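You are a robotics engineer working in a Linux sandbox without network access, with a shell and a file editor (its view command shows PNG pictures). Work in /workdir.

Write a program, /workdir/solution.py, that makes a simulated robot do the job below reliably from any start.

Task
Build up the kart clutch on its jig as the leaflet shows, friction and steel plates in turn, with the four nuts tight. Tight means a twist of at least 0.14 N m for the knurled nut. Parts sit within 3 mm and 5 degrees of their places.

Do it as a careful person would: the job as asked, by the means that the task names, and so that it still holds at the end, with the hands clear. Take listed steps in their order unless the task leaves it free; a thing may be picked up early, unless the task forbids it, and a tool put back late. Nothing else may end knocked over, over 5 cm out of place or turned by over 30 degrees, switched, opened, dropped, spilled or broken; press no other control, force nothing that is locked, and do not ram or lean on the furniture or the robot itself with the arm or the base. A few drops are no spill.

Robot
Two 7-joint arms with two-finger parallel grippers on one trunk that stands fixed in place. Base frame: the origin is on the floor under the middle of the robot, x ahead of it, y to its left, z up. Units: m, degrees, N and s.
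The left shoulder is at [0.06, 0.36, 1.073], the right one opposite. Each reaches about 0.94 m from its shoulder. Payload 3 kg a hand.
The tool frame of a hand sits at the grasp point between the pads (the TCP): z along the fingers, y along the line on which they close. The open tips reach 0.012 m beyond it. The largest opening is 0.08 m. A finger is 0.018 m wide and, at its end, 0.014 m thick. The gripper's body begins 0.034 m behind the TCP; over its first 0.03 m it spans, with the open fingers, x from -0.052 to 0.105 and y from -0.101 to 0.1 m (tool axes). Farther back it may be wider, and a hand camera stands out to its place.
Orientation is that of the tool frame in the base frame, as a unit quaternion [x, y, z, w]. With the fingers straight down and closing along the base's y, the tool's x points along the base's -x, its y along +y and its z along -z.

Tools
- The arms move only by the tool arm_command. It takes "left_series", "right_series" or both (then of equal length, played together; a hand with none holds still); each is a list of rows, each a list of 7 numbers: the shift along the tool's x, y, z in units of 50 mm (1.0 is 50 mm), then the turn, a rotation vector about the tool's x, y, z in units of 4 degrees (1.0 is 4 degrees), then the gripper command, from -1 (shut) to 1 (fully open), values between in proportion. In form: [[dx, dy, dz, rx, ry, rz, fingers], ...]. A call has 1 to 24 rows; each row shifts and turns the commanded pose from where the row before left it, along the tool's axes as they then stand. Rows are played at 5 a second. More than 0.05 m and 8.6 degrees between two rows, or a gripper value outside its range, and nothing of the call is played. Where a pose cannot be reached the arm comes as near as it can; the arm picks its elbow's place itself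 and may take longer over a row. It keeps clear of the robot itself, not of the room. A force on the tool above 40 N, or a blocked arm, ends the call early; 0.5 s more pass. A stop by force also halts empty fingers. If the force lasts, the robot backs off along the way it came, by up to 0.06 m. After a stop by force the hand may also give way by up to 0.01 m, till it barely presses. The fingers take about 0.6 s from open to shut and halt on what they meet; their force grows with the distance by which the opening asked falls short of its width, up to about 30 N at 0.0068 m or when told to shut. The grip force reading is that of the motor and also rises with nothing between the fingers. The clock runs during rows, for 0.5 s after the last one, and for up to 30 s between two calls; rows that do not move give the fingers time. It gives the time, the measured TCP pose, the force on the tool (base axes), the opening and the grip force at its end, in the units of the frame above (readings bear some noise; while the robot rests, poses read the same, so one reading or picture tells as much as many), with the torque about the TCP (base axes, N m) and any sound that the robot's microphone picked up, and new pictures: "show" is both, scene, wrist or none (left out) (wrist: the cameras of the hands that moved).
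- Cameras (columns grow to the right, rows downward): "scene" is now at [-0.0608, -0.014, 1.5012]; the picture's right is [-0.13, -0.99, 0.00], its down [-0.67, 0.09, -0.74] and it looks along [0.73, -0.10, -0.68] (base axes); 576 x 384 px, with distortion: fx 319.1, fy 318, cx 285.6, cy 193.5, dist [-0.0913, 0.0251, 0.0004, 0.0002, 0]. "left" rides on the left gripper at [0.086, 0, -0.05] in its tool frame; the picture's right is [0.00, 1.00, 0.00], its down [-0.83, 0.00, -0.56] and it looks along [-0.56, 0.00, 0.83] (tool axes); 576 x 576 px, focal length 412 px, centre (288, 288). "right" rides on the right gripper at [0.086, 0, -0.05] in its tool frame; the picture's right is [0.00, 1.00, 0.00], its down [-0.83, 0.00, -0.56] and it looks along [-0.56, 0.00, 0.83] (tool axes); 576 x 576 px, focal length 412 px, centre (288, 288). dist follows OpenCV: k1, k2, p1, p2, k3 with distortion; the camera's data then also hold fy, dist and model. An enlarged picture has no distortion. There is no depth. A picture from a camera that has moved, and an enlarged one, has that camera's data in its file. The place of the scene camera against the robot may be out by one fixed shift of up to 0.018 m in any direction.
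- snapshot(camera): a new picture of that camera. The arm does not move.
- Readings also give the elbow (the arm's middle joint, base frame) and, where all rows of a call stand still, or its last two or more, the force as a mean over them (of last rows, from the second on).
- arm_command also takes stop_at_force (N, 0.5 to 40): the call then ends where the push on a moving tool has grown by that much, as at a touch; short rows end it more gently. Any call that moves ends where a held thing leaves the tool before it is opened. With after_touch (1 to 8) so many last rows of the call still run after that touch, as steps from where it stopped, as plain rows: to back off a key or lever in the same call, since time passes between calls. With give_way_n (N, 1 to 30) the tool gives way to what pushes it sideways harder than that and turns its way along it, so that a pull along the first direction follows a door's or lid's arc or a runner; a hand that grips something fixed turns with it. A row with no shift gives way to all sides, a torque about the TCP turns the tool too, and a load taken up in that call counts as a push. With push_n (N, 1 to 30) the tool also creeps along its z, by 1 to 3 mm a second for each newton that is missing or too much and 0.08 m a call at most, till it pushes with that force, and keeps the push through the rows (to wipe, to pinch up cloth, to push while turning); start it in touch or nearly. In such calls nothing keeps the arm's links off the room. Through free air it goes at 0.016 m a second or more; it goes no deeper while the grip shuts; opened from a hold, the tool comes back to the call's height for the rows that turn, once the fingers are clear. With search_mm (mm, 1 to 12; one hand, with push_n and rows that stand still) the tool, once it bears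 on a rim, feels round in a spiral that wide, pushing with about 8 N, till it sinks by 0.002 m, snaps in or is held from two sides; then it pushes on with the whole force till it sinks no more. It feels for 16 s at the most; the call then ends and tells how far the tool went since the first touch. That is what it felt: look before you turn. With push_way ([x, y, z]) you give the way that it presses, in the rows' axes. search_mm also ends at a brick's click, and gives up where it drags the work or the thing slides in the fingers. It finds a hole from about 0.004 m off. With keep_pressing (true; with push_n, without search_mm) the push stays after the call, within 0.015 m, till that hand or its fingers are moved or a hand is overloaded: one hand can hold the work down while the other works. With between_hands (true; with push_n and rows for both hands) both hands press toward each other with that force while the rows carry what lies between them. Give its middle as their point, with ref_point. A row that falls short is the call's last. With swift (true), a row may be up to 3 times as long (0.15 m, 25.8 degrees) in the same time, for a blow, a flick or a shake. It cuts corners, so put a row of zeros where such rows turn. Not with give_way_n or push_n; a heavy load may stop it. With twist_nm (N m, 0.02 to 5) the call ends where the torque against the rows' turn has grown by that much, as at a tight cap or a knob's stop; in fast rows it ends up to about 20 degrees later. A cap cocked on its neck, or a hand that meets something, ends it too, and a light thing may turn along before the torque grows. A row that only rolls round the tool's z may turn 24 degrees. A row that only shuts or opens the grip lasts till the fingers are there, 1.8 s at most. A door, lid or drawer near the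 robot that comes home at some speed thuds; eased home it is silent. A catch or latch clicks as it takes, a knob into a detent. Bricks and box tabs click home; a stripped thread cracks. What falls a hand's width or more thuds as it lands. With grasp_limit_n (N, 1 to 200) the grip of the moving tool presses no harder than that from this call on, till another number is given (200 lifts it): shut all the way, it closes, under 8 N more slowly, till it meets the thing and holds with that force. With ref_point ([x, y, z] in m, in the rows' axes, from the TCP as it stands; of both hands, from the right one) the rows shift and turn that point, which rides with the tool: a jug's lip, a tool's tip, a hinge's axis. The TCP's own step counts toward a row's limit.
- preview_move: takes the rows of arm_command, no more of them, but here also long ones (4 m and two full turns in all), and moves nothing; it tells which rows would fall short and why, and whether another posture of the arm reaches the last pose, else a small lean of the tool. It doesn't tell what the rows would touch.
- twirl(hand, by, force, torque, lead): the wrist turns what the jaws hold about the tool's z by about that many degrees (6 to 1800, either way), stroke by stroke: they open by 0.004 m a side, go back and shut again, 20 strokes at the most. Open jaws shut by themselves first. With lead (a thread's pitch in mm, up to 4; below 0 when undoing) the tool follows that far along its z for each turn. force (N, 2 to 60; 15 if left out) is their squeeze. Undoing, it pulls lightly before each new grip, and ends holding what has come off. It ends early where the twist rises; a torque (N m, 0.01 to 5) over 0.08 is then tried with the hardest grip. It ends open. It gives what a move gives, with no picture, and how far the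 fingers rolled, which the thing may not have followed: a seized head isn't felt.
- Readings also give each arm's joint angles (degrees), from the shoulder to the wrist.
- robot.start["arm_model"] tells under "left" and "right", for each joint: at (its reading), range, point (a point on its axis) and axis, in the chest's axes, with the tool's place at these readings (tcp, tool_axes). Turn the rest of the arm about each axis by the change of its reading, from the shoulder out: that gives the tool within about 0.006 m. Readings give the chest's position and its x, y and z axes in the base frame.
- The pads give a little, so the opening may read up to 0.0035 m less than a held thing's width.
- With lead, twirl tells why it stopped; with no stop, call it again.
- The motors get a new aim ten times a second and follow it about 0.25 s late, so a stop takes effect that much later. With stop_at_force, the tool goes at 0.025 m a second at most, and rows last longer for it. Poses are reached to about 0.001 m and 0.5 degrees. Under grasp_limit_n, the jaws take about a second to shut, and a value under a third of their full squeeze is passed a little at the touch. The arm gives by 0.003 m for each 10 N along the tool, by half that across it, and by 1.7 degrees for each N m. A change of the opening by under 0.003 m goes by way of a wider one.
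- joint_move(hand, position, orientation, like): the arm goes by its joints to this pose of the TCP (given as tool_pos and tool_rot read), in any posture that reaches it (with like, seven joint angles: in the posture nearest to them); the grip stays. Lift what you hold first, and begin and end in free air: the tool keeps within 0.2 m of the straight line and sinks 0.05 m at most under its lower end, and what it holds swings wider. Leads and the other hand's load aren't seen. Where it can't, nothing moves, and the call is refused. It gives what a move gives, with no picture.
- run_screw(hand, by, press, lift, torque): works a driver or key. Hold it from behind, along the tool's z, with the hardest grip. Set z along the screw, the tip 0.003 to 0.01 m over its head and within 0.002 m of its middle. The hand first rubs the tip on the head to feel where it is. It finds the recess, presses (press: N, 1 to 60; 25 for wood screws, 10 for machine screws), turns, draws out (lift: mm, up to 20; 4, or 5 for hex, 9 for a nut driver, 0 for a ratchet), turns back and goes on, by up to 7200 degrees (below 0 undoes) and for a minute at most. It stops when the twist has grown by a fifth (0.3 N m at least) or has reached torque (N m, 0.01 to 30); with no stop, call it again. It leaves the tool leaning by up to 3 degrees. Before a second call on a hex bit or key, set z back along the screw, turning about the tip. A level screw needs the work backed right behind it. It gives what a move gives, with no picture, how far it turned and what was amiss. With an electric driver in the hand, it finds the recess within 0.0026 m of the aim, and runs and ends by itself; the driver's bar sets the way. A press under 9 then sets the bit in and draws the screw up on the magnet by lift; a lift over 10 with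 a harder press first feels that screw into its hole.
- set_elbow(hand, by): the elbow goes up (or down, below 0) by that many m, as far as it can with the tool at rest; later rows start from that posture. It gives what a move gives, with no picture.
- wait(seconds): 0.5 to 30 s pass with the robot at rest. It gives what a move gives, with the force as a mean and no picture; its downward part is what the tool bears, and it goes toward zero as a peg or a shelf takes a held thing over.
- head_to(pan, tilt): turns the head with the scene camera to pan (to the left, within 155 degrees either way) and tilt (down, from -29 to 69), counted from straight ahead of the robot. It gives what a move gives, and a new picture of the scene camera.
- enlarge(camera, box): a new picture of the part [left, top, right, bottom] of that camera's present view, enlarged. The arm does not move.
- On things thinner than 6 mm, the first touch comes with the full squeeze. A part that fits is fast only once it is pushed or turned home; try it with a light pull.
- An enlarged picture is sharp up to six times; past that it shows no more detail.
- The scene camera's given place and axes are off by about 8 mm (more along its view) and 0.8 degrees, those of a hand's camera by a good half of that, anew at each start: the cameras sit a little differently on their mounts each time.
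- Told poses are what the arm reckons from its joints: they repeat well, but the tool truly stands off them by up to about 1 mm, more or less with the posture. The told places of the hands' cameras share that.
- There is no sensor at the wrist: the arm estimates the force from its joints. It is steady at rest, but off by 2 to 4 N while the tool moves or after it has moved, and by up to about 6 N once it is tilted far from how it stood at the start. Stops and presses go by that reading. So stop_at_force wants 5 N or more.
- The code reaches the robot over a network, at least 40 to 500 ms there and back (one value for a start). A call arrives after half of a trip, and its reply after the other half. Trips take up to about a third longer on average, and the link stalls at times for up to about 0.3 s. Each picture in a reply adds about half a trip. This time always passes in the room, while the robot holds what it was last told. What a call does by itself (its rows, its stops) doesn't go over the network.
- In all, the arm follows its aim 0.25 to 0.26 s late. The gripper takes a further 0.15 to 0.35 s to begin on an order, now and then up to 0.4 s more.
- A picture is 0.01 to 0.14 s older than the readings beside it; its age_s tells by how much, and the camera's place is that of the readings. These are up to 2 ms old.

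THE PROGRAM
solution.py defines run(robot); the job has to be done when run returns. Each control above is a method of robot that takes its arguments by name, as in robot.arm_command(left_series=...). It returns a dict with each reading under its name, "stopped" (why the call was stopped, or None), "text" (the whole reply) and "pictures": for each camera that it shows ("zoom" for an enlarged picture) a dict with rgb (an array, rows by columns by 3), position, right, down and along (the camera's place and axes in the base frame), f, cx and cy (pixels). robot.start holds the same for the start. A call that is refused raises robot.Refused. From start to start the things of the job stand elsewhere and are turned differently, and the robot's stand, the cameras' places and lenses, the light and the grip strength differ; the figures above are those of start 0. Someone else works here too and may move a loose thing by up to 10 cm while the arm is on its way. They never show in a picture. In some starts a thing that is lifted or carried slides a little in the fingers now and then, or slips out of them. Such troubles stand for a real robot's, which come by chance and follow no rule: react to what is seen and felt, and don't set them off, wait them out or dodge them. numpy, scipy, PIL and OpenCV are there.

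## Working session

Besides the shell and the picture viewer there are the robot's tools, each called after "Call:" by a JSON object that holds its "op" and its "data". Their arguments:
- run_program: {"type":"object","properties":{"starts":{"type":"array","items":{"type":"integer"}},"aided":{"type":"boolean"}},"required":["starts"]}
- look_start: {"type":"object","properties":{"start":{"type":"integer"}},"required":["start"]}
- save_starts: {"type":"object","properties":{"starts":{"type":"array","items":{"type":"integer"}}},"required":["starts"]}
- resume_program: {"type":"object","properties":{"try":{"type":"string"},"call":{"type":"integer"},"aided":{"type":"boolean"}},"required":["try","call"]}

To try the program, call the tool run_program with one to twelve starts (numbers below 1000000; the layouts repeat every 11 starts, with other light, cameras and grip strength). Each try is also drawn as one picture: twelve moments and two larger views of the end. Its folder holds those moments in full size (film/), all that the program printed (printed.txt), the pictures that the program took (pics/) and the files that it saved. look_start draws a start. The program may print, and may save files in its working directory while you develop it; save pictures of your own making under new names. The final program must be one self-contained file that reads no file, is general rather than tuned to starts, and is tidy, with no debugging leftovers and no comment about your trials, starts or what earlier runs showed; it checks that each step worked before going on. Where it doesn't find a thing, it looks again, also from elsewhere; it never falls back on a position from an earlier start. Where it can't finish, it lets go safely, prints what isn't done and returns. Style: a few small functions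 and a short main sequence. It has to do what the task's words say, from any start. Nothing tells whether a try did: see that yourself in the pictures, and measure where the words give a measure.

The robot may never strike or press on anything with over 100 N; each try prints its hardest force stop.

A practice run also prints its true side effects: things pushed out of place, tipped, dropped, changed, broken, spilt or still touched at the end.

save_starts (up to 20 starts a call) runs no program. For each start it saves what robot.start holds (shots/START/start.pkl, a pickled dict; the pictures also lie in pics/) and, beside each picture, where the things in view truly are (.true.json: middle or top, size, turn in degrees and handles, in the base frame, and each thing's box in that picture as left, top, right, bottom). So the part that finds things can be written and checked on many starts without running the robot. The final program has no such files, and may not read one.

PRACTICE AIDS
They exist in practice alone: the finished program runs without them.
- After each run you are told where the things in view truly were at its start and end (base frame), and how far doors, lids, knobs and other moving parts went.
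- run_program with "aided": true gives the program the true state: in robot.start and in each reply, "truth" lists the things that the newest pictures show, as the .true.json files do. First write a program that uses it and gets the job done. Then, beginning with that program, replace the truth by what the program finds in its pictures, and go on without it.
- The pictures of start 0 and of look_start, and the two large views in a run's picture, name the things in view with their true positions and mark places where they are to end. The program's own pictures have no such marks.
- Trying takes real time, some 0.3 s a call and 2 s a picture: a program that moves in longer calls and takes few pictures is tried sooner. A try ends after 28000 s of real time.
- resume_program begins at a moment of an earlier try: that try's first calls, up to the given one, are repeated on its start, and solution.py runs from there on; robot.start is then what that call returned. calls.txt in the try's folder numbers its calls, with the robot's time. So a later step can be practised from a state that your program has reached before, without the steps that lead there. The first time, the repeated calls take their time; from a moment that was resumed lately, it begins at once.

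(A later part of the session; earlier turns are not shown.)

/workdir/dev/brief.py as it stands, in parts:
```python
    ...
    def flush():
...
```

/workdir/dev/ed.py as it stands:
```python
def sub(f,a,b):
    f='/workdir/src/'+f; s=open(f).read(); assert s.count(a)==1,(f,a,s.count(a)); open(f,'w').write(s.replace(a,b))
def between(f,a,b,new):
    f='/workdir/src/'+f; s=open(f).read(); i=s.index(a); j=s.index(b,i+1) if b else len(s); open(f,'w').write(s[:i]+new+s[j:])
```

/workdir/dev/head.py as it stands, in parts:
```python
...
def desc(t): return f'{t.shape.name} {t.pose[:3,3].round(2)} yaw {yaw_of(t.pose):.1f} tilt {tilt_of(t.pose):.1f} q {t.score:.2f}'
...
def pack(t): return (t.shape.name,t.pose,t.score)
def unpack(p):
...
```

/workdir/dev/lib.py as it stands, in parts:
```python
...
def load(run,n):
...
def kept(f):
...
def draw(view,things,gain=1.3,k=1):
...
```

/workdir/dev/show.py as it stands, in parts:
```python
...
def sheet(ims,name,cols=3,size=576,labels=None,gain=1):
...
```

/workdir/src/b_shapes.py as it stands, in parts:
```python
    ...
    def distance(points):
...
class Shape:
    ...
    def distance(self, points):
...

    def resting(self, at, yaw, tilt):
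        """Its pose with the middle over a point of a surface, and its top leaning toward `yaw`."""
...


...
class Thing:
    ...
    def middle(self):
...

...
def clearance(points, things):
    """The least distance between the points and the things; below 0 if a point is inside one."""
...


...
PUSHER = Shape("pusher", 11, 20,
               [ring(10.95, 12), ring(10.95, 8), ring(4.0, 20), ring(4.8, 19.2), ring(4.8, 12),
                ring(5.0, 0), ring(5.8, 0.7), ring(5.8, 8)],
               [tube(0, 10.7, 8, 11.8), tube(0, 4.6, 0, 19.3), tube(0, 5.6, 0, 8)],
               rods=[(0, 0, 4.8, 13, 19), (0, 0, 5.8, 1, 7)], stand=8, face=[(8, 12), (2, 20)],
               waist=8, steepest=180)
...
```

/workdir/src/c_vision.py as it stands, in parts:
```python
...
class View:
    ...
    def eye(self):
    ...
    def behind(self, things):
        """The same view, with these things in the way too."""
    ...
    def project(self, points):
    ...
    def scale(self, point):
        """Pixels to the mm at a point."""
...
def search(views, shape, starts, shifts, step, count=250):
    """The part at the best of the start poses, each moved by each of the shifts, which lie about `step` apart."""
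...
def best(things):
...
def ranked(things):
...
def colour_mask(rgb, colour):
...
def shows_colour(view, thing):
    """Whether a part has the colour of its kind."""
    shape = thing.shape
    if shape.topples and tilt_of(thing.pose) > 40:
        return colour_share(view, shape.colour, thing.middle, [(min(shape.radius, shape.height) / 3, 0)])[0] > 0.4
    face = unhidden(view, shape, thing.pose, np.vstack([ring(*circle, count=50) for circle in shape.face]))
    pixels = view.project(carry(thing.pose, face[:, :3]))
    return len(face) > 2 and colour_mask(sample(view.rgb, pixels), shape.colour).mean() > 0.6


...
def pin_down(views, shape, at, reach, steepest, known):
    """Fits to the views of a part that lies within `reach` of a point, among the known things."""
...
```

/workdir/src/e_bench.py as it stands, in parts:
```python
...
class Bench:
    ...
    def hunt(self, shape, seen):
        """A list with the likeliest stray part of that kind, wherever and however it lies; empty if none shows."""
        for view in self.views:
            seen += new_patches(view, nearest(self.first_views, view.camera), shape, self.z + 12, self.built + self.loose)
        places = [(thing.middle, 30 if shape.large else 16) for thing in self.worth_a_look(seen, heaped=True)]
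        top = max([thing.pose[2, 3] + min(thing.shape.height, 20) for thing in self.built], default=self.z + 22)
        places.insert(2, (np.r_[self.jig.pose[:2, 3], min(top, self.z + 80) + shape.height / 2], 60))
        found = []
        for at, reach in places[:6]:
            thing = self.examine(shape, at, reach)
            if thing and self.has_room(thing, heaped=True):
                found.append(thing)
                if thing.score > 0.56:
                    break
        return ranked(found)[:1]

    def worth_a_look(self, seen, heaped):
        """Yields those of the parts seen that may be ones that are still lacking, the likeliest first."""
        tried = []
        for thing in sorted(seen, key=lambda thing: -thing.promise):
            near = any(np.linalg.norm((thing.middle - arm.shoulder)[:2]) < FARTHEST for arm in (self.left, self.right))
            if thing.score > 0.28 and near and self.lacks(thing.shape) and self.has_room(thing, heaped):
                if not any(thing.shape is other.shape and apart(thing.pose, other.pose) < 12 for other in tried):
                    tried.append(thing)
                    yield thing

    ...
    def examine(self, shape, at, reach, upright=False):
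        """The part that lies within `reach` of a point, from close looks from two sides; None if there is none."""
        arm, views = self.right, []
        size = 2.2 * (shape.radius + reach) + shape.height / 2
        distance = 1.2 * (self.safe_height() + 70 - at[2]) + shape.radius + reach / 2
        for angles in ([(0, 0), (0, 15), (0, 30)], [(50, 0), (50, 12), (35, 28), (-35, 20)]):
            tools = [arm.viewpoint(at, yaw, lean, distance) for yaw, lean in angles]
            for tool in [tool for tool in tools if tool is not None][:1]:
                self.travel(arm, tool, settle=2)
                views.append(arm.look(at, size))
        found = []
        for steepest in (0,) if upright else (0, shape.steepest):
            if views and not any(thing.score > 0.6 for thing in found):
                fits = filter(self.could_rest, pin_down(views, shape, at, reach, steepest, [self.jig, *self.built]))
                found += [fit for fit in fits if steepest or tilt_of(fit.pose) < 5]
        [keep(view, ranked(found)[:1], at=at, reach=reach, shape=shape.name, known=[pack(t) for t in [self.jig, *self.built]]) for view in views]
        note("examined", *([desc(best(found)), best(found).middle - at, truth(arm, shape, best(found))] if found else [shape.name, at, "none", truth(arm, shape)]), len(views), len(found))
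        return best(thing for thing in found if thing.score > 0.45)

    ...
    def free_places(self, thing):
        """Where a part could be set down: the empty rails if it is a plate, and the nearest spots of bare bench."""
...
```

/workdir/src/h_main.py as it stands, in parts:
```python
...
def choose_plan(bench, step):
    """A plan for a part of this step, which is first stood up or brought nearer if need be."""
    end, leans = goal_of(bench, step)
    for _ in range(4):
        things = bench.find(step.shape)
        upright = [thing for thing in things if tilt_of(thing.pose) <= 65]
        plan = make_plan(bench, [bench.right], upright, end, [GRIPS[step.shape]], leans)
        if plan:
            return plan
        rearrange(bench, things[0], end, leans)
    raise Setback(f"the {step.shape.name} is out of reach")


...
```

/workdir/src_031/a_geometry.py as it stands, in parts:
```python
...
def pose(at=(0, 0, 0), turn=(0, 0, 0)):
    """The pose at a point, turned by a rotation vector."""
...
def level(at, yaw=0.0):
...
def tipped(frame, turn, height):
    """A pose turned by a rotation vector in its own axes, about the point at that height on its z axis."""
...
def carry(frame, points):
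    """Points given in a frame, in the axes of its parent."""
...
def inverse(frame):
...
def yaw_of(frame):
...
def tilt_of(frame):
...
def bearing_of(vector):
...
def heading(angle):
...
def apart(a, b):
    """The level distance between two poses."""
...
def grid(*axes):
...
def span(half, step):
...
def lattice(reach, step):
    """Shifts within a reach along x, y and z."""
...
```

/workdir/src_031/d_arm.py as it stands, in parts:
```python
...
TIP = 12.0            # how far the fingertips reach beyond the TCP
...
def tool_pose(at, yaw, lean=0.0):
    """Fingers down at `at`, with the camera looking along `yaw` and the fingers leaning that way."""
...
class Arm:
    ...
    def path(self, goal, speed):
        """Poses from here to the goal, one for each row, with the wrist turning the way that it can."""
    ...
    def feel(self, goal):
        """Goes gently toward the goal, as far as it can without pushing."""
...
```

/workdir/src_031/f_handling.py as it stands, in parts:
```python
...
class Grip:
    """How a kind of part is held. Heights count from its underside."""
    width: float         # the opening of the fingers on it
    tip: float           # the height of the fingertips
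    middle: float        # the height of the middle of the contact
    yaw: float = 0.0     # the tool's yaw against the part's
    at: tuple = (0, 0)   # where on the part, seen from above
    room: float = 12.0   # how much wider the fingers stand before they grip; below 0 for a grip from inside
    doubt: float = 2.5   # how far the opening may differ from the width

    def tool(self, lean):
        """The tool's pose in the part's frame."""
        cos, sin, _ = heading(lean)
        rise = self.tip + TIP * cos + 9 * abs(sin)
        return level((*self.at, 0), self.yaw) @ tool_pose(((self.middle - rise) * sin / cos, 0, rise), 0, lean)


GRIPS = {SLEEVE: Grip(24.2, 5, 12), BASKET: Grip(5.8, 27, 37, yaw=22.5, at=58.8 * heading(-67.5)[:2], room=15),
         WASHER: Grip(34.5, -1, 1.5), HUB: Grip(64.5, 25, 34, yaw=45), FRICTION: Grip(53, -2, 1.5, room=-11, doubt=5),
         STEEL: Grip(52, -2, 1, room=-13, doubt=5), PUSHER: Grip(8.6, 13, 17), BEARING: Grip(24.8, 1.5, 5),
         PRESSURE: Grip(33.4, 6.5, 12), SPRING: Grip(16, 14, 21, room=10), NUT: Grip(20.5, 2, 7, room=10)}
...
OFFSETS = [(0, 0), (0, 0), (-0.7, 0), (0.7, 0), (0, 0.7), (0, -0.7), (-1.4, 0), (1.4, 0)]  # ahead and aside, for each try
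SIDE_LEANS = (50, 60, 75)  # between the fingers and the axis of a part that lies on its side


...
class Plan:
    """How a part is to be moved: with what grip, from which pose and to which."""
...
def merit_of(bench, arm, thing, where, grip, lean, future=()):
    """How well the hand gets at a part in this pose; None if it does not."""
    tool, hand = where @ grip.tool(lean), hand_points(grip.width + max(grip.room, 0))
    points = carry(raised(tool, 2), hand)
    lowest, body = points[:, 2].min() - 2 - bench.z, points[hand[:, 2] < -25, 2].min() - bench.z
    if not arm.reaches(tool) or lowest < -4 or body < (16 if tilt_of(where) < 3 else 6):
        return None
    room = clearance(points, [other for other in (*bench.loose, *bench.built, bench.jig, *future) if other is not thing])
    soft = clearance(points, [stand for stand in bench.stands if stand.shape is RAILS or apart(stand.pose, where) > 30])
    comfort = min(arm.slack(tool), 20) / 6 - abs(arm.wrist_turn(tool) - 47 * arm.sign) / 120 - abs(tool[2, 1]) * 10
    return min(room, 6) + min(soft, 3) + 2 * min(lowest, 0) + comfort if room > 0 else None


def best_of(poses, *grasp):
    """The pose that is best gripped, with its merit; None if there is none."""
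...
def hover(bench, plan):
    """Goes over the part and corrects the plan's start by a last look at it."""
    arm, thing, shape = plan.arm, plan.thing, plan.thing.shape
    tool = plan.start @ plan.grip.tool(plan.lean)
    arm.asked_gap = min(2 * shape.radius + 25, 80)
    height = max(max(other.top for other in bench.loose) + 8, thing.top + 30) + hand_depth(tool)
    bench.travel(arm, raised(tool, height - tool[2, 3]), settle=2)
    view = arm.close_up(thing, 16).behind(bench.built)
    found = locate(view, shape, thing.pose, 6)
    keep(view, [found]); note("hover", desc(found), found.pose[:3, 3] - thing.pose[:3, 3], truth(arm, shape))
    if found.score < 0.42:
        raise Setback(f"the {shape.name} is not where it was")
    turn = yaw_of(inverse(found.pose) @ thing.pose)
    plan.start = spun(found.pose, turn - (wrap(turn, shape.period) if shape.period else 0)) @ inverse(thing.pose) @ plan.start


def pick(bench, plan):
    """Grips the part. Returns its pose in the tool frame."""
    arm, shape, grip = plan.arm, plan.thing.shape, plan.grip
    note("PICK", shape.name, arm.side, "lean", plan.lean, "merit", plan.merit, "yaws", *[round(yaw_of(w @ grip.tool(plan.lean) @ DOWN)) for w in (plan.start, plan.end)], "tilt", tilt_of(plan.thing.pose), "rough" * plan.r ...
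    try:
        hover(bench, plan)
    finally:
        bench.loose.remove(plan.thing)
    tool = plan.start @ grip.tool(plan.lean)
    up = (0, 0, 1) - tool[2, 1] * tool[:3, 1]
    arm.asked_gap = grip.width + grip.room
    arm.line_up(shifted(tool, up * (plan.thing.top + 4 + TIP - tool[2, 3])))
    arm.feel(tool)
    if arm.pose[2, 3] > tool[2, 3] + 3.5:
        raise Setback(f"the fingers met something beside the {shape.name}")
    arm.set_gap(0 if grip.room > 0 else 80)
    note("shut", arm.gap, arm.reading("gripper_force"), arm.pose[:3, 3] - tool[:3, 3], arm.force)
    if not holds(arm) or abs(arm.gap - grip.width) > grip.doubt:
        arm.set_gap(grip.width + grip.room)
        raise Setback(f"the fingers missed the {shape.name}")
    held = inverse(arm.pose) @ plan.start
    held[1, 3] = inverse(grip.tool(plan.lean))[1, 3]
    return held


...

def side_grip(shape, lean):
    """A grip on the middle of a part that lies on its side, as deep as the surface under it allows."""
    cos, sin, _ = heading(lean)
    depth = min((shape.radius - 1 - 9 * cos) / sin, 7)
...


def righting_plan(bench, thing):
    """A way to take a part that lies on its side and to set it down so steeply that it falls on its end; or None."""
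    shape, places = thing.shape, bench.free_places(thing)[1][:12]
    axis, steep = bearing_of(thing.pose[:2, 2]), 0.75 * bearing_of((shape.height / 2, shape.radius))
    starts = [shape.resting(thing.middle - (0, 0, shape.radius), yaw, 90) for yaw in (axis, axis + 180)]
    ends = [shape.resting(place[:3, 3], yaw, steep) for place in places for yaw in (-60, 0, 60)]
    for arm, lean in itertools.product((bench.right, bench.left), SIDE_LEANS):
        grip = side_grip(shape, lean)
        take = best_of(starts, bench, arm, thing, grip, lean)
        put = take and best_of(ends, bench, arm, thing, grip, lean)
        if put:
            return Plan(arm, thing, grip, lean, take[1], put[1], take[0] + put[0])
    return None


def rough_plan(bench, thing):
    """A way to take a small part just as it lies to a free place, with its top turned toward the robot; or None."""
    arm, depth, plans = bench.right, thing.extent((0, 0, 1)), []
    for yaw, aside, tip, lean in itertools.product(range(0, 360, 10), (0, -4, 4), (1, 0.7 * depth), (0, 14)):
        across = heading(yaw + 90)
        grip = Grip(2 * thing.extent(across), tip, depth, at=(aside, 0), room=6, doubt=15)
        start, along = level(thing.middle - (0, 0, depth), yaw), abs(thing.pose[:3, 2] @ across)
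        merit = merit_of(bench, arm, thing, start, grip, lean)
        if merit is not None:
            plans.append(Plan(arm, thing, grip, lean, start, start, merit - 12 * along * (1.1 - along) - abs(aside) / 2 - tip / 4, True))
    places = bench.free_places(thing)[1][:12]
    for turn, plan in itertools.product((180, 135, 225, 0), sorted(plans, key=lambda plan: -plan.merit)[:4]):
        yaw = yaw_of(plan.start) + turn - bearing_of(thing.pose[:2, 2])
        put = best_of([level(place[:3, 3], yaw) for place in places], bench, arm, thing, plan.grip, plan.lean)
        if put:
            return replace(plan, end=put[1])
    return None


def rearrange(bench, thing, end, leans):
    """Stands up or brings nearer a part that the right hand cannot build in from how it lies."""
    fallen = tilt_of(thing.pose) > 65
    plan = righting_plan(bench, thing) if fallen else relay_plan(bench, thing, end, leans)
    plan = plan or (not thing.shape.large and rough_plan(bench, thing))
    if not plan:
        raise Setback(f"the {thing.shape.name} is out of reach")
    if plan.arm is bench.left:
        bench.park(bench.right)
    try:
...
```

```bash
cd /workdir && python3 - <<'E'
import sys; sys.path.insert(0,'dev')
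from ed import *
sub('e_bench.py','''        places = [(thing.middle, 30 if''','''        for thing in seen:
            thing.score *= 0.5 if shape.colour == "yellow" and clearance(thing.points, self.stands) < 8 else 1
        places = [(thing.middle, 30 if''')
sub('e_bench.py','''                if not any(thing.shape is other.shape and apart(thing.pose, other.pose) < 12 for other in tried):''',
'''                gaps = [apart(thing.pose, other.pose) for other in tried if other.shape is thing.shape]
                if min(gaps, default=np.inf) > 10 + thing.shape.radius / 5:''')
E
cat > dev/hunt3.py <<'E'
exec(open('/workdir/dev/lib.py').read())
import re
cases=[('031_start38',145),('031_start43',314),('031_start43',298),('031_start40',441),('031_start41',295),('031_start42',362),('031_start44',321),('030_start16',348),('028_start13',186),('029_start19',203)]
if len(sys.argv)>1: cases=[cases[int(a)] for a in sys.argv[1:]]
ims=[]
for run,c in cases:
    fs=sorted(glob.glob(f'/workdir/runs/{run}/k{c:04d}_*.pkl')); d=pickle.load(open(fs[0],'rb'))
    views=[kept(f)[0] for f in fs]; shape=unpack((d['shape'],np.eye(4),0)).shape; known=[unpack(p) for p in d['known']]
    line=[l for l in open(f'/workdir/runs/{run}/log.txt') if l.startswith(f'[{c} ') and 'examined' in l][0]
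    t0=time.time()
    fits=ranked(pin_down(views,shape,np.array(d['at']),d['reach'],shape.steepest,known))
    print(run,c,re.search(r'T\[[^\]]*\] \S+ \S+',line).group(0),round(time.time()-t0),'s'); [print('    ',desc(f),f.middle) for f in fits[:3]]; sys.stdout.flush()
    pickle.dump(pack(fits[0]),open(f'/workdir/tmp/stray_{run}.pkl','wb'))
    ims+=[draw(v,fits[:1]) for v in views]
sheet(ims,f'/workdir/tmp/h{sys.argv[1] if len(sys.argv)>1 else ""}.png',4,480)
E
(python3 dev/hunt3.py 0 1 3 4 7 > tmp/o1 2>&1 &  python3 dev/hunt3.py 2 5 6 8 9 > tmp/o2 2>&1; wait; cat tmp/o1 tmp/o2; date)
```

```text
031_start38 145 T[738, -225, 739, 756] y-87.0 t160 3 s
     thrust washer [ 738.81 -225.62  745.36] yaw 0.3 tilt 19.9 q 0.79 [ 738.72 -225.12  746.78]
     thrust washer [ 740.3  -224.97  744.43] yaw -2.9 tilt 24.5 q 0.57 [ 739.95 -224.45  745.8 ]
     thrust washer [ 738.97 -226.96  745.9 ] yaw 0.6 tilt 33.5 q 0.48 [ 738.79 -226.15  747.15]
031_start43 314 T[780, -251, 725, 829] y-73.0 t42 6 s
     steel plate [ 779.99 -249.15  776.2 ] yaw 8.6 tilt 42.5 q 0.81 [ 779.63 -249.79  777.01]
     steel plate [ 779.52 -249.85  777.31] yaw 7.7 tilt 42.0 q 0.67 [ 779.12 -250.46  778.12]
     steel plate [ 780.15 -248.75  775.88] yaw 10.8 tilt 40.1 q 0.48 [ 779.92 -249.43  776.72]
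031_start40 441 T[753, -122, 733, 766] y38.0 t131 5 s
     pusher [ 793.07 -133.81  732.04] yaw -6.0 tilt 119.7 q 0.00 [ 784.38 -133.85  727.09]
     pusher [ 813.95 -137.45  734.01] yaw -12.1 tilt 121.3 q 0.00 [ 805.96 -134.41  728.81]
031_start41 295 T[813, -171, 780, 813] y-153.0 t136 11 s
     pusher [ 806.82 -172.08  804.33] yaw -33.4 tilt 142.2 q 0.47 [ 812.82 -170.83  796.43]
     pusher [ 806.58 -170.15  803.24] yaw 28.9 tilt 137.9 q 0.43 [ 813.18 -171.29  795.82]
     pusher [ 818.41 -170.17  790.07] yaw 1.5 tilt 39.1 q 0.39 [ 812.17 -171.12  797.83]
030_start16 348 T[731, -119, 751, 781] y-76.0 t51 5 s
     pusher [ 733.96 -126.48  759.67] yaw -3.3 tilt 51.1 q 0.63 [ 731.24 -119.2   765.96]
     pusher [ 733.97 -126.49  759.67] yaw -2.3 tilt 51.1 q 0.63 [ 731.25 -119.19  765.94]
     pusher [ 733.98 -126.5   759.68] yaw 3.3 tilt 51.2 q 0.62 [ 731.25 -119.19  765.94]
031_start43 298 T[780, -251, 725, 829] y-73.0 t42 7 s
     steel plate [ 780.02 -248.86  776.06] yaw 8.5 tilt 42.3 q 0.82 [ 779.65 -249.5   776.87]
     steel plate [ 779.87 -248.93  776.28] yaw 8.3 tilt 41.1 q 0.78 [ 779.5  -249.55  777.1 ]
     steel plate [ 779.55 -249.52  777.08] yaw 7.7 tilt 42.2 q 0.69 [ 779.15 -250.14  777.9 ]
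031_start42 362 T[812, -171, 779, 814] y-119.0 t136 11 s
     pusher [ 805.14 -174.42  804.13] yaw -30.1 tilt 138.5 q 0.49 [ 811.38 -172.19  796.64]
     pusher [ 805.19 -174.4   804.23] yaw -19.6 tilt 139.4 q 0.48 [ 811.32 -172.24  796.63]
     pusher [ 817.13 -170.88  789.62] yaw 2.3 tilt 40.1 q 0.43 [ 810.84 -172.3   797.26]
031_start44 321 T[838, -192, 779, 814] y86.0 t137 11 s
     pusher [ 844.3  -195.95  800.09] yaw 1.5 tilt 56.2 q 0.41 [ 836.06 -197.04  805.65]
     pusher [ 832.28 -207.11  806.01] yaw 1.4 tilt 96.2 q 0.39 [ 832.07 -197.17  804.93]
028_start13 186 T[816, -178, 776, 798] y-90.0 t26 3 s
     thrust washer [ 816.03 -177.93  785.84] yaw 1.0 tilt 26.1 q 0.77 [ 815.37 -178.03  787.19]
     thrust washer [ 815.17 -178.02  786.73] yaw -0.2 tilt 15.6 q 0.71 [ 814.77 -178.08  788.18]
     thrust washer [ 815.69 -177.6   786.41] yaw -3.9 tilt 28.4 q 0.70 [ 815.08 -177.98  787.73]
029_start19 203 T[834, -215, 788, 826] y-91.0 t19 12 s
     steel plate [ 919.64 -162.14  799.57] yaw -0.1 tilt 57.3 q 0.64 [ 920.55 -162.28  800.16]
     steel plate [ 833.75 -214.41  807.12] yaw -0.6 tilt 18.7 q 0.64 [ 833.74 -214.76  808.16]
     steel plate [ 920.18 -168.51  797.2 ] yaw 7.9 tilt 57.2 q 0.63 [ 921.1  -168.65  797.8 ]
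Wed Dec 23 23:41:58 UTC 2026
```

```bash
cd /workdir && python3 - <<'E'
import sys; sys.path.insert(0,'dev')
from ed import *
sub('c_vision.py','''    return len(face) > 2 and colour_mask(''','''    facing = (view.eye - thing.middle) @ thing.pose[:3, 2] / np.linalg.norm(view.eye - thing.middle)
    return len(face) > 2 and facing > 0.35 and colour_mask(''')
sub('c_vision.py','''"""Whether a part has the colour of its kind."""''','''"""Whether a part has the colour of its kind: on its face, or on its side if it has fallen over."""''')
E
cat > dev/hunt4.py <<'E'
exec(open('/workdir/dev/lib.py').read())
import re
cases=[('031_start40',441,(752,-120,752),16),('031_start41',295,(813,-171,797),8),('031_start42',362,(812,-171,797),8),('031_start44',321,(838,-192,797),8),('030_start16',348,(731,-119,766),8)]
ims=[]
for run,c,at,reach in cases:
    fs=sorted(glob.glob(f'/workdir/runs/{run}/k{c:04d}_*.pkl')); d=pickle.load(open(fs[0],'rb'))
    views=[kept(f)[0] for f in fs]; shape=PUSHER; known=[unpack(p) for p in d['known']]
    t0=time.time()
    fits=ranked(pin_down(views,shape,np.array(at),reach,shape.steepest,known))
    print(run,c,round(time.time()-t0),'s'); [print('    ',desc(f),f.middle) for f in fits[:4]]; sys.stdout.flush()
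    pickle.dump(pack(fits[0]),open(f'/workdir/tmp/stray_{run}.pkl','wb'))
    for v in views:
        u=v.project(fits[0].middle); h=int(20*v.scale(fits[0].middle)); k=384/(2*h)
        im=draw(v.behind(known),fits[:1],2.2,k); x,y=((u+.5)*k).astype(int); im=np.pad(im,((192,192),(192,192),(0,0)))
        ims.append(im[y:y+384,x:x+384])
sheet(ims[0::2]+ims[1::2],'/workdir/tmp/a.png',5,384)
E
python3 dev/hunt4.py
```

```text
031_start40 441 6 s
     pusher [ 749.67 -128.45  755.74] yaw -23.3 tilt 132.2 q 0.54 [ 752.73 -121.7   749.02]
     pusher [ 749.66 -128.45  755.69] yaw 12.0 tilt 132.1 q 0.54 [ 752.74 -121.7   748.99]
     pusher [ 749.95 -128.14  756.35] yaw 13.3 tilt 138.4 q 0.49 [ 752.51 -122.02  748.87]
     pusher [ 755.87 -114.88  742.63] yaw -1.1 tilt 49.3 q 0.45 [ 752.72 -121.77  749.16]
031_start41 295 5 s
     pusher [ 806.78 -172.21  804.56] yaw -33.5 tilt 142.1 q 0.47 [ 812.8  -170.96  796.67]
     pusher [ 805.99 -171.47  803.59] yaw -15.9 tilt 128.4 q 0.47 [ 813.82 -171.1   797.38]
     pusher [ 806.47 -171.06  803.45] yaw 10.0 tilt 138.1 q 0.47 [ 813.14 -171.01  796.01]
     pusher [ 818.73 -169.09  788.79] yaw 1.0 tilt 39.8 q 0.39 [ 812.42 -170.11  796.47]
031_start42 362 5 s
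     pusher [ 805.15 -173.5   803.31] yaw 19.5 tilt 137.9 q 0.50 [ 811.74 -172.24  795.89]
     pusher [ 805.33 -173.55  803.96] yaw -6.3 tilt 139.8 q 0.49 [ 811.63 -172.17  796.32]
     pusher [ 805.23 -174.39  804.17] yaw -18.3 tilt 140.3 q 0.48 [ 811.23 -172.19  796.48]
     pusher [ 804.57 -173.24  802.66] yaw 17.5 tilt 130.6 q 0.47 [ 812.11 -172.35  796.15]
031_start44 321 6 s
     pusher [ 841.46 -199.6   807.02] yaw -9.8 tilt 139.7 q 0.43 [ 838.61 -193.79  799.39]
030_start16 348 6 s
     pusher [ 734.06 -126.46  759.68] yaw -2.2 tilt 51.2 q 0.64 [ 731.3  -119.18  765.94]
     pusher [ 733.96 -126.45  759.65] yaw 3.2 tilt 51.0 q 0.63 [ 731.25 -119.17  765.94]
     pusher [ 733.95 -126.53  759.7 ] yaw 5.3 tilt 51.3 q 0.62 [ 731.24 -119.21  765.95]
     pusher [ 729.42 -111.79  772.48] yaw -1.6 tilt 128.7 q 0.46 [ 732.11 -119.12  766.23]
```

View /workdir/tmp/a.png

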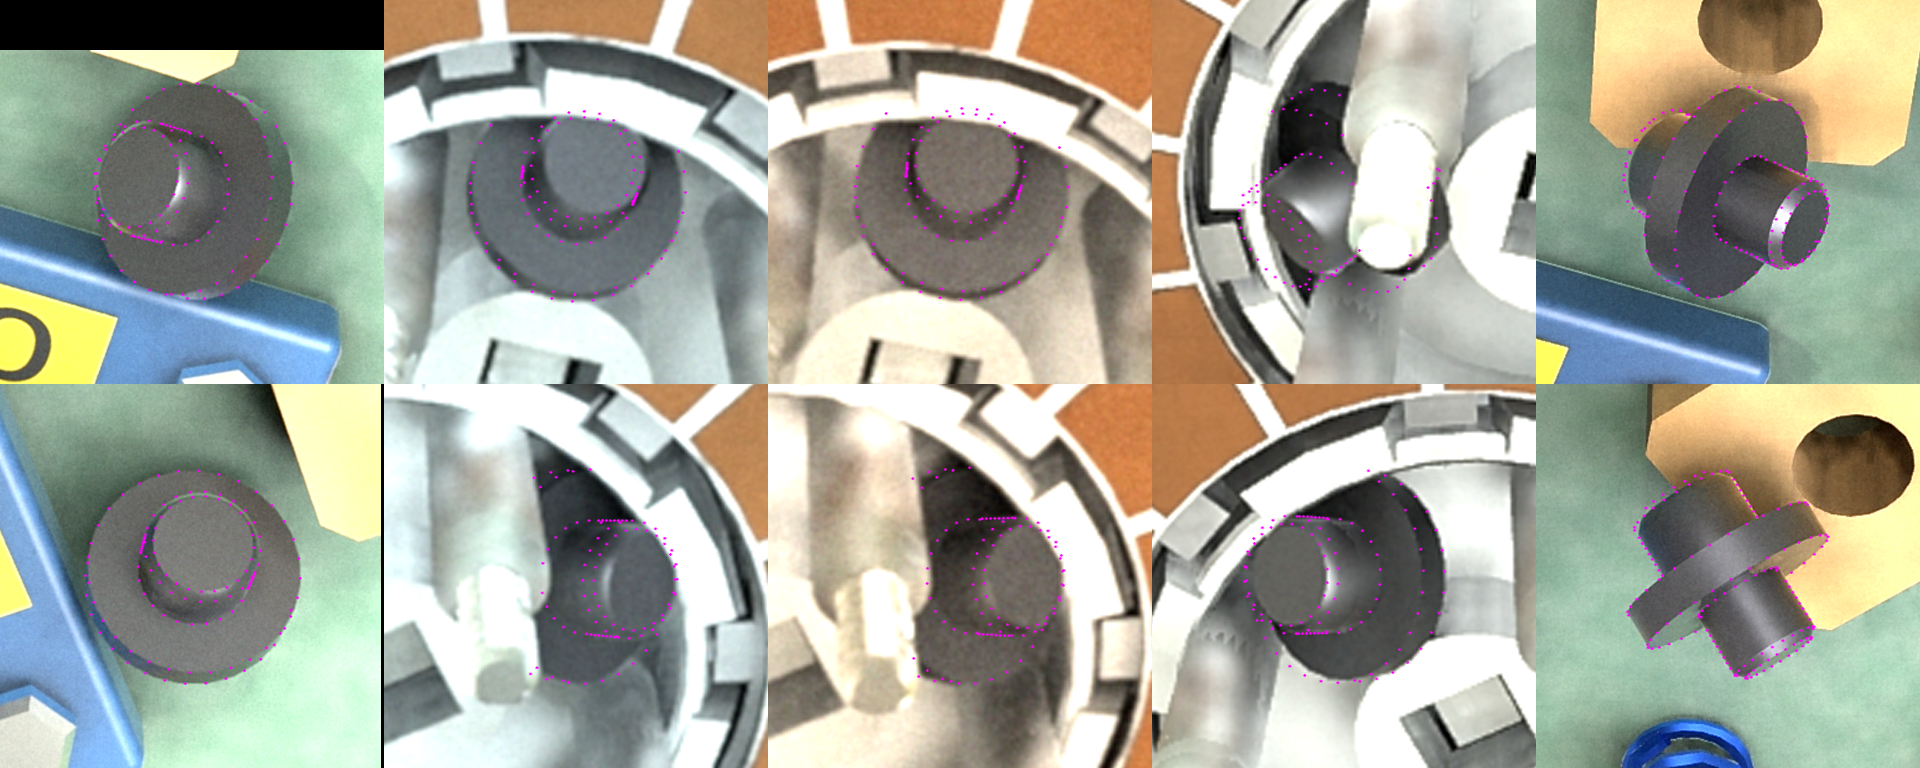

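```bash
cd /workdir && python3 - <<'E'
import sys; sys.path.insert(0,'dev')
from ed import *
sub('e_bench.py','return best(thing for thing in found if thing.score > 0.45)','return best(thing for thing in found if thing.score > 0.42)')
between('f_handling.py','    doubt: float = 2.5','GRIPS = {','''    doubt: float = 2.5   # how far the opening may differ from the width
    depth: float = 0.0   # how far the fingertips reach past the middle, if that is given in place of their height

    def tool(self, lean):
        """The tool's pose in the part's frame."""
        cos, sin, _ = heading(lean)
        depth = self.depth or (self.middle - self.tip - 9 * abs(sin)) / cos
        return tool_pose((*self.at, self.middle), self.yaw, lean) @ pose((0, 0, depth - TIP))


''')
sub('f_handling.py','PUSHER: Grip(8.6, 13, 17)','PUSHER: Grip(8.5, 13, 17, doubt=1.3)')
sub('f_handling.py','''SIDE_LEANS = (50, 60, 75)  # between the fingers and the axis of a part that lies on its side
''','')
sub('f_handling.py','''apart(stand.pose, where) > 30])''','''apart(stand.pose, where) > 12])''')
sub('f_handling.py','''    return min(room, 6) + min(soft, 3) + 2 * min(lowest, 0) + comfort if room > 0 else None
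''','''    failures = sum(apart(tool, other) < 12 and abs(tool[:3, 1] @ other[:3, 1]) > 0.85 for other in bench.failed_grips)
    return min(room, 6) + min(soft, 3) + 2 * min(lowest, 0) + comfort - 8 * failures if room > 0 else None
''')
sub('f_handling.py','''    if found.score < 0.42:
''','''    if found.score < (0.42 if tilt_of(thing.pose) < 5 else 0.7 * thing.score):
''')
sub('f_handling.py','''    arm.feel(tool)
    if arm.pose[2, 3] > tool[2, 3] + 3.5:''','''    arm.feel(tool)
    bench.failed_grips.append(tool)
    if arm.pose[2, 3] > tool[2, 3] + 3.5:''')
sub('f_handling.py','''    held = inverse(arm.pose) @ plan.start
''','''    bench.failed_grips.pop()
    held = inverse(arm.pose) @ plan.start
''')
between('f_handling.py','def side_grip(','def rearrange(','''def righting_plan(bench, thing):
    """A way to take a fallen part by its sides and to set it down so steeply that it falls on its foot; or None."""
    shape, places = thing.shape, bench.free_places(thing)[1][:12]
    tilt, axis = tilt_of(thing.pose), bearing_of(thing.pose[:2, 2])
    lies = [(axis, tilt)] + [(axis + 180, 180 - tilt)] * (shape.steepest == 90)
    steep = 0.85 * bearing_of((shape.height / 2 - shape.waist, shape.radius)) - 3
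    ends = [shape.resting(place[:3, 3], yaw, steep) for place in places for yaw in (-60, 0, 60, 120)]
    for arm, slant, (yaw, tilt) in itertools.product((bench.right, bench.left), (45, 40, 30, 15), lies):
        start = tipped(level(thing.middle - (0, 0, shape.height / 2), yaw), (0, tilt, 0), shape.height / 2)
        cos, sin, _ = heading(slant)
        depth = np.clip((shape.radius - 2 - 9 * sin) / cos, 2.5, 7)
        grip = Grip(2 * shape.radius - 1, 0, shape.height / 2, room=10, depth=depth)
        take = best_of([start], bench, arm, thing, grip, tilt - slant)
        put = take and best_of(ends, bench, arm, thing, grip, tilt - slant)
        if put:
            return Plan(arm, thing, grip, tilt - slant, start, put[1], take[0] + put[0], rough=shape is PUSHER)
    return None


def pinches(thing):
    """Yields the grips from above that would hold a small part just as it lies: how firm, the frame and the grip."""
    shape = thing.shape
    body = lattice((shape.radius, shape.radius, shape.height / 2), 0.7) + (0, 0, shape.height / 2)
    body = carry(thing.pose, body[shape.distance(body) < 0.3])
    for yaw in range(0, 360, 10):
        frame = level((*thing.middle[:2], body[:, 2].min()), yaw)
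        local = carry(inverse(frame), body)
        for aside, tip in grid(span(12, 3), np.arange(1, local[:, 2].max() - 3, 1.5)):
            between = local[(abs(local[:, 0] - aside) < 9) & (local[:, 2] > tip)]
            if len(between) < 100:
                continue
            low, high = between[:, 1].min(), between[:, 1].max()
            pads = between[between[:, 1] < low + 0.5], between[between[:, 1] > high - 0.5]
            skew = np.linalg.norm((pads[0].mean(0) - pads[1].mean(0))[::2]) / (high - low)
            bite = min(min(pad[:, 2].max() - tip, 9 - abs(pad[:, 0].mean() - aside)) for pad in pads)
            if skew < 0.25 and bite > 2.5:
                grip = Grip(high - low, tip, tip + bite / 2, at=(aside, (low + high) / 2), room=6, doubt=5)
                yield min(bite, 6) - 15 * skew, frame, grip


def rough_plan(bench, thing):
    """A way to take a small part just as it lies to a free place, with its top turned toward the robot; or None."""
    arm, plans = bench.right, []
    for (firmness, start, grip), lean in itertools.product(pinches(thing), (0, 10)):
        merit = merit_of(bench, arm, thing, start, grip, lean)
        if merit is not None:
            plans.append(Plan(arm, thing, grip, lean, start, start, merit + 2 * firmness, rough=True))
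    places = bench.free_places(thing)[1][:12]
    for turn, plan in itertools.product((180, 135, 225, 0), sorted(plans, key=lambda plan: -plan.merit)[:4]):
        yaw = yaw_of(plan.start) + turn - bearing_of(thing.pose[:2, 2])
        put = best_of([level(place[:3, 3], yaw) for place in places], bench, arm, thing, plan.grip, plan.lean)
        if put:
            return replace(plan, end=put[1])
    return None


''')
sub('h_main.py','''    for _ in range(4):
        things = bench.find''','''    for _ in range(6):
        things = bench.find''')
E
cat dev/plans2.py
```

```text
exec(open('/workdir/dev/lib.py').read())
class R: pass
def bench_of(run,ck):
    global STATE
    STATE=base64.b64encode(open(f'/workdir/runs/{run}/ck_{ck}.pkl','rb').read()); r=R(); r.start=None
    return restore(r,Bench)[0]
def show(p):
    if not p: return None
    return f"{p.arm.side} lean {p.lean} merit {p.merit:.1f} w{p.grip.width} tool tilt {[round(180-tilt_of(w@p.grip.tool(p.lean))) for w in (p.start,p.end)]} end {p.end[:3,3].round()} tilt {tilt_of(p.end):.0f}"
def plan_for(b,t):
    step=next(s for s in STEPS[len(b.built):] if s.shape is t.shape); end,leans=goal_of(b,step); t0=time.time()
    b.loose.append(t)
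    if tilt_of(t.pose)>65: out='right '+str(show(righting_plan(b,t)))
    else:
        p=make_plan(b,[b.right],[t],end,[GRIPS[t.shape]],leans)
        out='direct '+show(p) if p else 'relay '+str(show(relay_plan(b,t,end,leans)))
    if 'None' in out: out+=' rough '+str(show(rough_plan(b,t)))
    b.loose.remove(t)
    return out+f' {time.time()-t0:.0f}s'
if __name__=='__main__':
  for s,ck in [(12,10),(13,2),(19,5),(14,17),(16,9)]:
    b=bench_of(f'027_start{s}',ck); t=unpack(pickle.load(open(f'/workdir/tmp/stray{s}.pkl','rb')))
    old=min((o for o in b.loose if o.shape is t.shape),key=lambda o:np.linalg.norm(o.pose[:2,3]-b.right.shoulder[:2])); b.loose.remove(old)
    print(s,desc(t),plan_for(b,t),flush=True)
  for shape,ck in [(SLEEVE,0),(PUSHER,9),(BEARING,10),(SPRING,12),(NUT,16)]:
    b=bench_of('026_start23',ck); old=[o for o in b.loose if o.shape is shape][0]; b.loose.remove(old)
    for yaw in (0,45,90,135,180,270)[:6 if shape is PUSHER else 4]:
        t=Thing(shape,shape.resting((*old.pose[:2,3]+(0,-30*(shape is PUSHER)),b.z),yaw,shape.topples))
        print(shape.name,t.middle,yaw,plan_for(b,t),flush=True)
```

```bash
cd /workdir; wc -l src/*.py; cat dev/mk.sh; cat dev/plans2.py; cat dev/head.py
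```

```text
  113 src/a_geometry.py
  191 src/b_shapes.py
  370 src/c_vision.py
  157 src/d_arm.py
  234 src/e_bench.py
  301 src/f_handling.py
   66 src/g_nuts.py
  170 src/h_main.py
 1602 total
#!/bin/bash
# usage: mk.sh tail.py [checkpoint.pkl]
cd /workdir; cat src/*.py dev/head.py "$1" > solution.py
if [ -n "$2" ]; then echo "STATE='$(base64 -w0 $2)'" >> solution.py; python3 -c "import pickle;print('resume at call',pickle.load(open('$2','rb'))['calls'])"; fi
python3 -m py_compile solution.py && date
exec(open('/workdir/dev/lib.py').read())
class R: pass
def bench_of(run,ck):
    global STATE
    STATE=base64.b64encode(open(f'/workdir/runs/{run}/ck_{ck}.pkl','rb').read()); r=R(); r.start=None
    return restore(r,Bench)[0]
def show(p):
    if not p: return None
    return f"{p.arm.side} lean {p.lean} merit {p.merit:.1f} w{p.grip.width} tool tilt {[round(180-tilt_of(w@p.grip.tool(p.lean))) for w in (p.start,p.end)]} end {p.end[:3,3].round()} tilt {tilt_of(p.end):.0f}"
def plan_for(b,t):
    step=next(s for s in STEPS[len(b.built):] if s.shape is t.shape); end,leans=goal_of(b,step); t0=time.time()
    b.loose.append(t)
    if tilt_of(t.pose)>65: out='right '+str(show(righting_plan(b,t)))
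    else:
        p=make_plan(b,[b.right],[t],end,[GRIPS[t.shape]],leans)
        out='direct '+show(p) if p else 'relay '+str(show(relay_plan(b,t,end,leans)))
    if 'None' in out: out+=' rough '+str(show(rough_plan(b,t)))
    b.loose.remove(t)
    return out+f' {time.time()-t0:.0f}s'
if __name__=='__main__':
  for s,ck in [(12,10),(13,2),(19,5),(14,17),(16,9)]:
    b=bench_of(f'027_start{s}',ck); t=unpack(pickle.load(open(f'/workdir/tmp/stray{s}.pkl','rb')))
    old=min((o for o in b.loose if o.shape is t.shape),key=lambda o:np.linalg.norm(o.pose[:2,3]-b.right.shoulder[:2])); b.loose.remove(old)
    print(s,desc(t),plan_for(b,t),flush=True)
  for shape,ck in [(SLEEVE,0),(PUSHER,9),(BEARING,10),(SPRING,12),(NUT,16)]:
    b=bench_of('026_start23',ck); old=[o for o in b.loose if o.shape is shape][0]; b.loose.remove(old)
    for yaw in (0,45,90,135,180,270)[:6 if shape is PUSHER else 4]:
        t=Thing(shape,shape.resting((*old.pose[:2,3]+(0,-30*(shape is PUSHER)),b.z),yaw,shape.topples))
        print(shape.name,t.middle,yaw,plan_for(b,t),flush=True)
import pickle, time, base64
np.set_printoptions(precision=2, suppress=True, linewidth=200)
T0=time.time(); CALLS=[0]; KEPT=[0]; CLOCK=[0]; TRUTH=[None]; LOG=[None]
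def note(*a):
    print(f'[{CALLS[0]} {CLOCK[0]:.0f}s w{time.time()-T0:.0f}]',*[round(float(x),2) if isinstance(x,(float,np.floating)) else x for x in a], flush=True, file=LOG[0] or LOG.__setitem__(0,open('log.txt','w')) or LOG[0])
def desc(t): return f'{t.shape.name} {t.pose[:3,3].round(2)} yaw {yaw_of(t.pose):.1f} tilt {tilt_of(t.pose):.1f} q {t.score:.2f}'
def truth(arm,shape,near=None):
    t=TRUTH[0]
    if not t: return ''
    t=t['things'] if isinstance(t,dict) else t
    c=[x for x in t if x['name']==shape.name]
    if not c: return 'T?'
    x=min(c,key=lambda x:np.linalg.norm(np.array(x['centre'])*1000-(near or arm).pose[:3,3]))
    return f"T{[round(v*1000) for v in x['centre'][:2]+x['foot_top_z']]} y{x['yaw']} t{x['tilt']}"
def keep_survey(b,seen):
    if len(b.stands): pickle.dump(dict(views=[freeze(v) for v in b.views],seen=[pack(t) for t in seen],truth=TRUTH[0]),open(f's{CALLS[0]:04d}_{len(seen)}.pkl','wb'))
def keep(view,things,**extra):
    im=np.clip(view.rgb*1.3,0,255).astype(np.uint8)
    for t in things:
        e=edges_in_view(view,t.shape,t.pose)
        for u in view.project(carry(t.pose,e[:,:3])):
            if np.abs(u).max()<2000: cv2.circle(im,tuple(int(round(x)) for x in u*16),16,(255,0,255),-1,cv2.LINE_AA,4)
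    KEPT[0]+=1
    cv2.imwrite(f'k{CALLS[0]:04d}_{KEPT[0]:03d}.jpg',im[...,::-1])
    pickle.dump(dict(told=view.told,camera=view.camera,rgb=view.rgb,f=view.focal,centre=view.centre,things=[pack(t) for t in things],
                     blind=[pack(t) for t in view.blind[1:]],tool=view.blind[0].pose if view.blind else None,gap=LASTGAP[0],truth=TRUTH[0],**extra),open(f'k{CALLS[0]:04d}_{KEPT[0]:03d}.pkl','wb'))
LASTGAP=[None]
class Counted:
    def __init__(s,r): s._r=r; s.start=r.start; s.Refused=r.Refused
    def __getattr__(s,n):
        f=getattr(s._r,n)
        def g(**k):
            CALLS[0]+=1
            r=f(**k)
            CLOCK[0]=r.get('clock',CLOCK[0]); TRUTH[0]=r.get('truth') or TRUTH[0]
            if 'right_grip_width' in r: LASTGAP[0]=(r['left_grip_width']*1000,r['right_grip_width']*1000)
            t=r.get('text','')
            for w in ('out of reach','thud','crack','click','posture'):
                if w in t: note('TEXT',n,t[max(0,t.index(w)-100):t.index(w)+100].replace('\n',' | ')); break
            return r
        return g
def pack(t): return (t.shape.name,t.pose,t.score)
def unpack(p):
    return Thing([v for v in globals().values() if isinstance(v,Shape) and v.name==p[0]][0],p[1],p[2])
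def freeze(v):
    if isinstance(v,Thing): return ('Thing',pack(v))
    if isinstance(v,View): return ('View',dict(told=v.told,camera=v.camera,png=cv2.imencode('.jpg',v.rgb,[1,92])[1],f=v.focal,centre=v.centre))
    if isinstance(v,list): return [freeze(x) for x in v]
    return v
def thaw(v):
    if isinstance(v,tuple) and len(v)==2 and isinstance(v[0],str) and v[0]=='Thing': return unpack(v[1])
    if isinstance(v,tuple) and len(v)==2 and isinstance(v[0],str) and v[0]=='View': return review(dict(v[1],rgb=cv2.imdecode(v[1]['png'],1)))
    if isinstance(v,list): return [thaw(x) for x in v]
    return v
def checkpoint(b,name,**extra):
    st=dict(calls=CALLS[0],extra=extra,bench={k:freeze(v) for k,v in vars(b).items() if k not in('left','right','robot')},
            arms={s:{k:freeze(v) for k,v in vars(getattr(b,s)).items() if k not in('robot','reply')} for s in('left','right')})
    pickle.dump(st,open(f'ck_{name}.pkl','wb')); note('CK',name)
def restore(robot,cls):
    st=pickle.loads(base64.b64decode(STATE)); CALLS[0]=st['calls']
    b=cls.__new__(cls); vars(b).update({k:thaw(v) for k,v in st['bench'].items()}); b.robot=robot
    for s in('left','right'):
        a=Arm.__new__(Arm); vars(a).update({k:thaw(v) for k,v in st['arms'][s].items()}); a.robot=robot; a.reply=robot.start; setattr(b,s,a)
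    return b,st['extra']
def review(d):
    t=d['told']
    return View(dict(right=t[:3,0],down=t[:3,1],along=t[:3,2],position=t[:3,3]/1000,rgb=d['rgb'],f=d['f'],cx=d['centre'][0]+.5,cy=d['centre'][1]+.5),inverse(t)@d['camera'])
```

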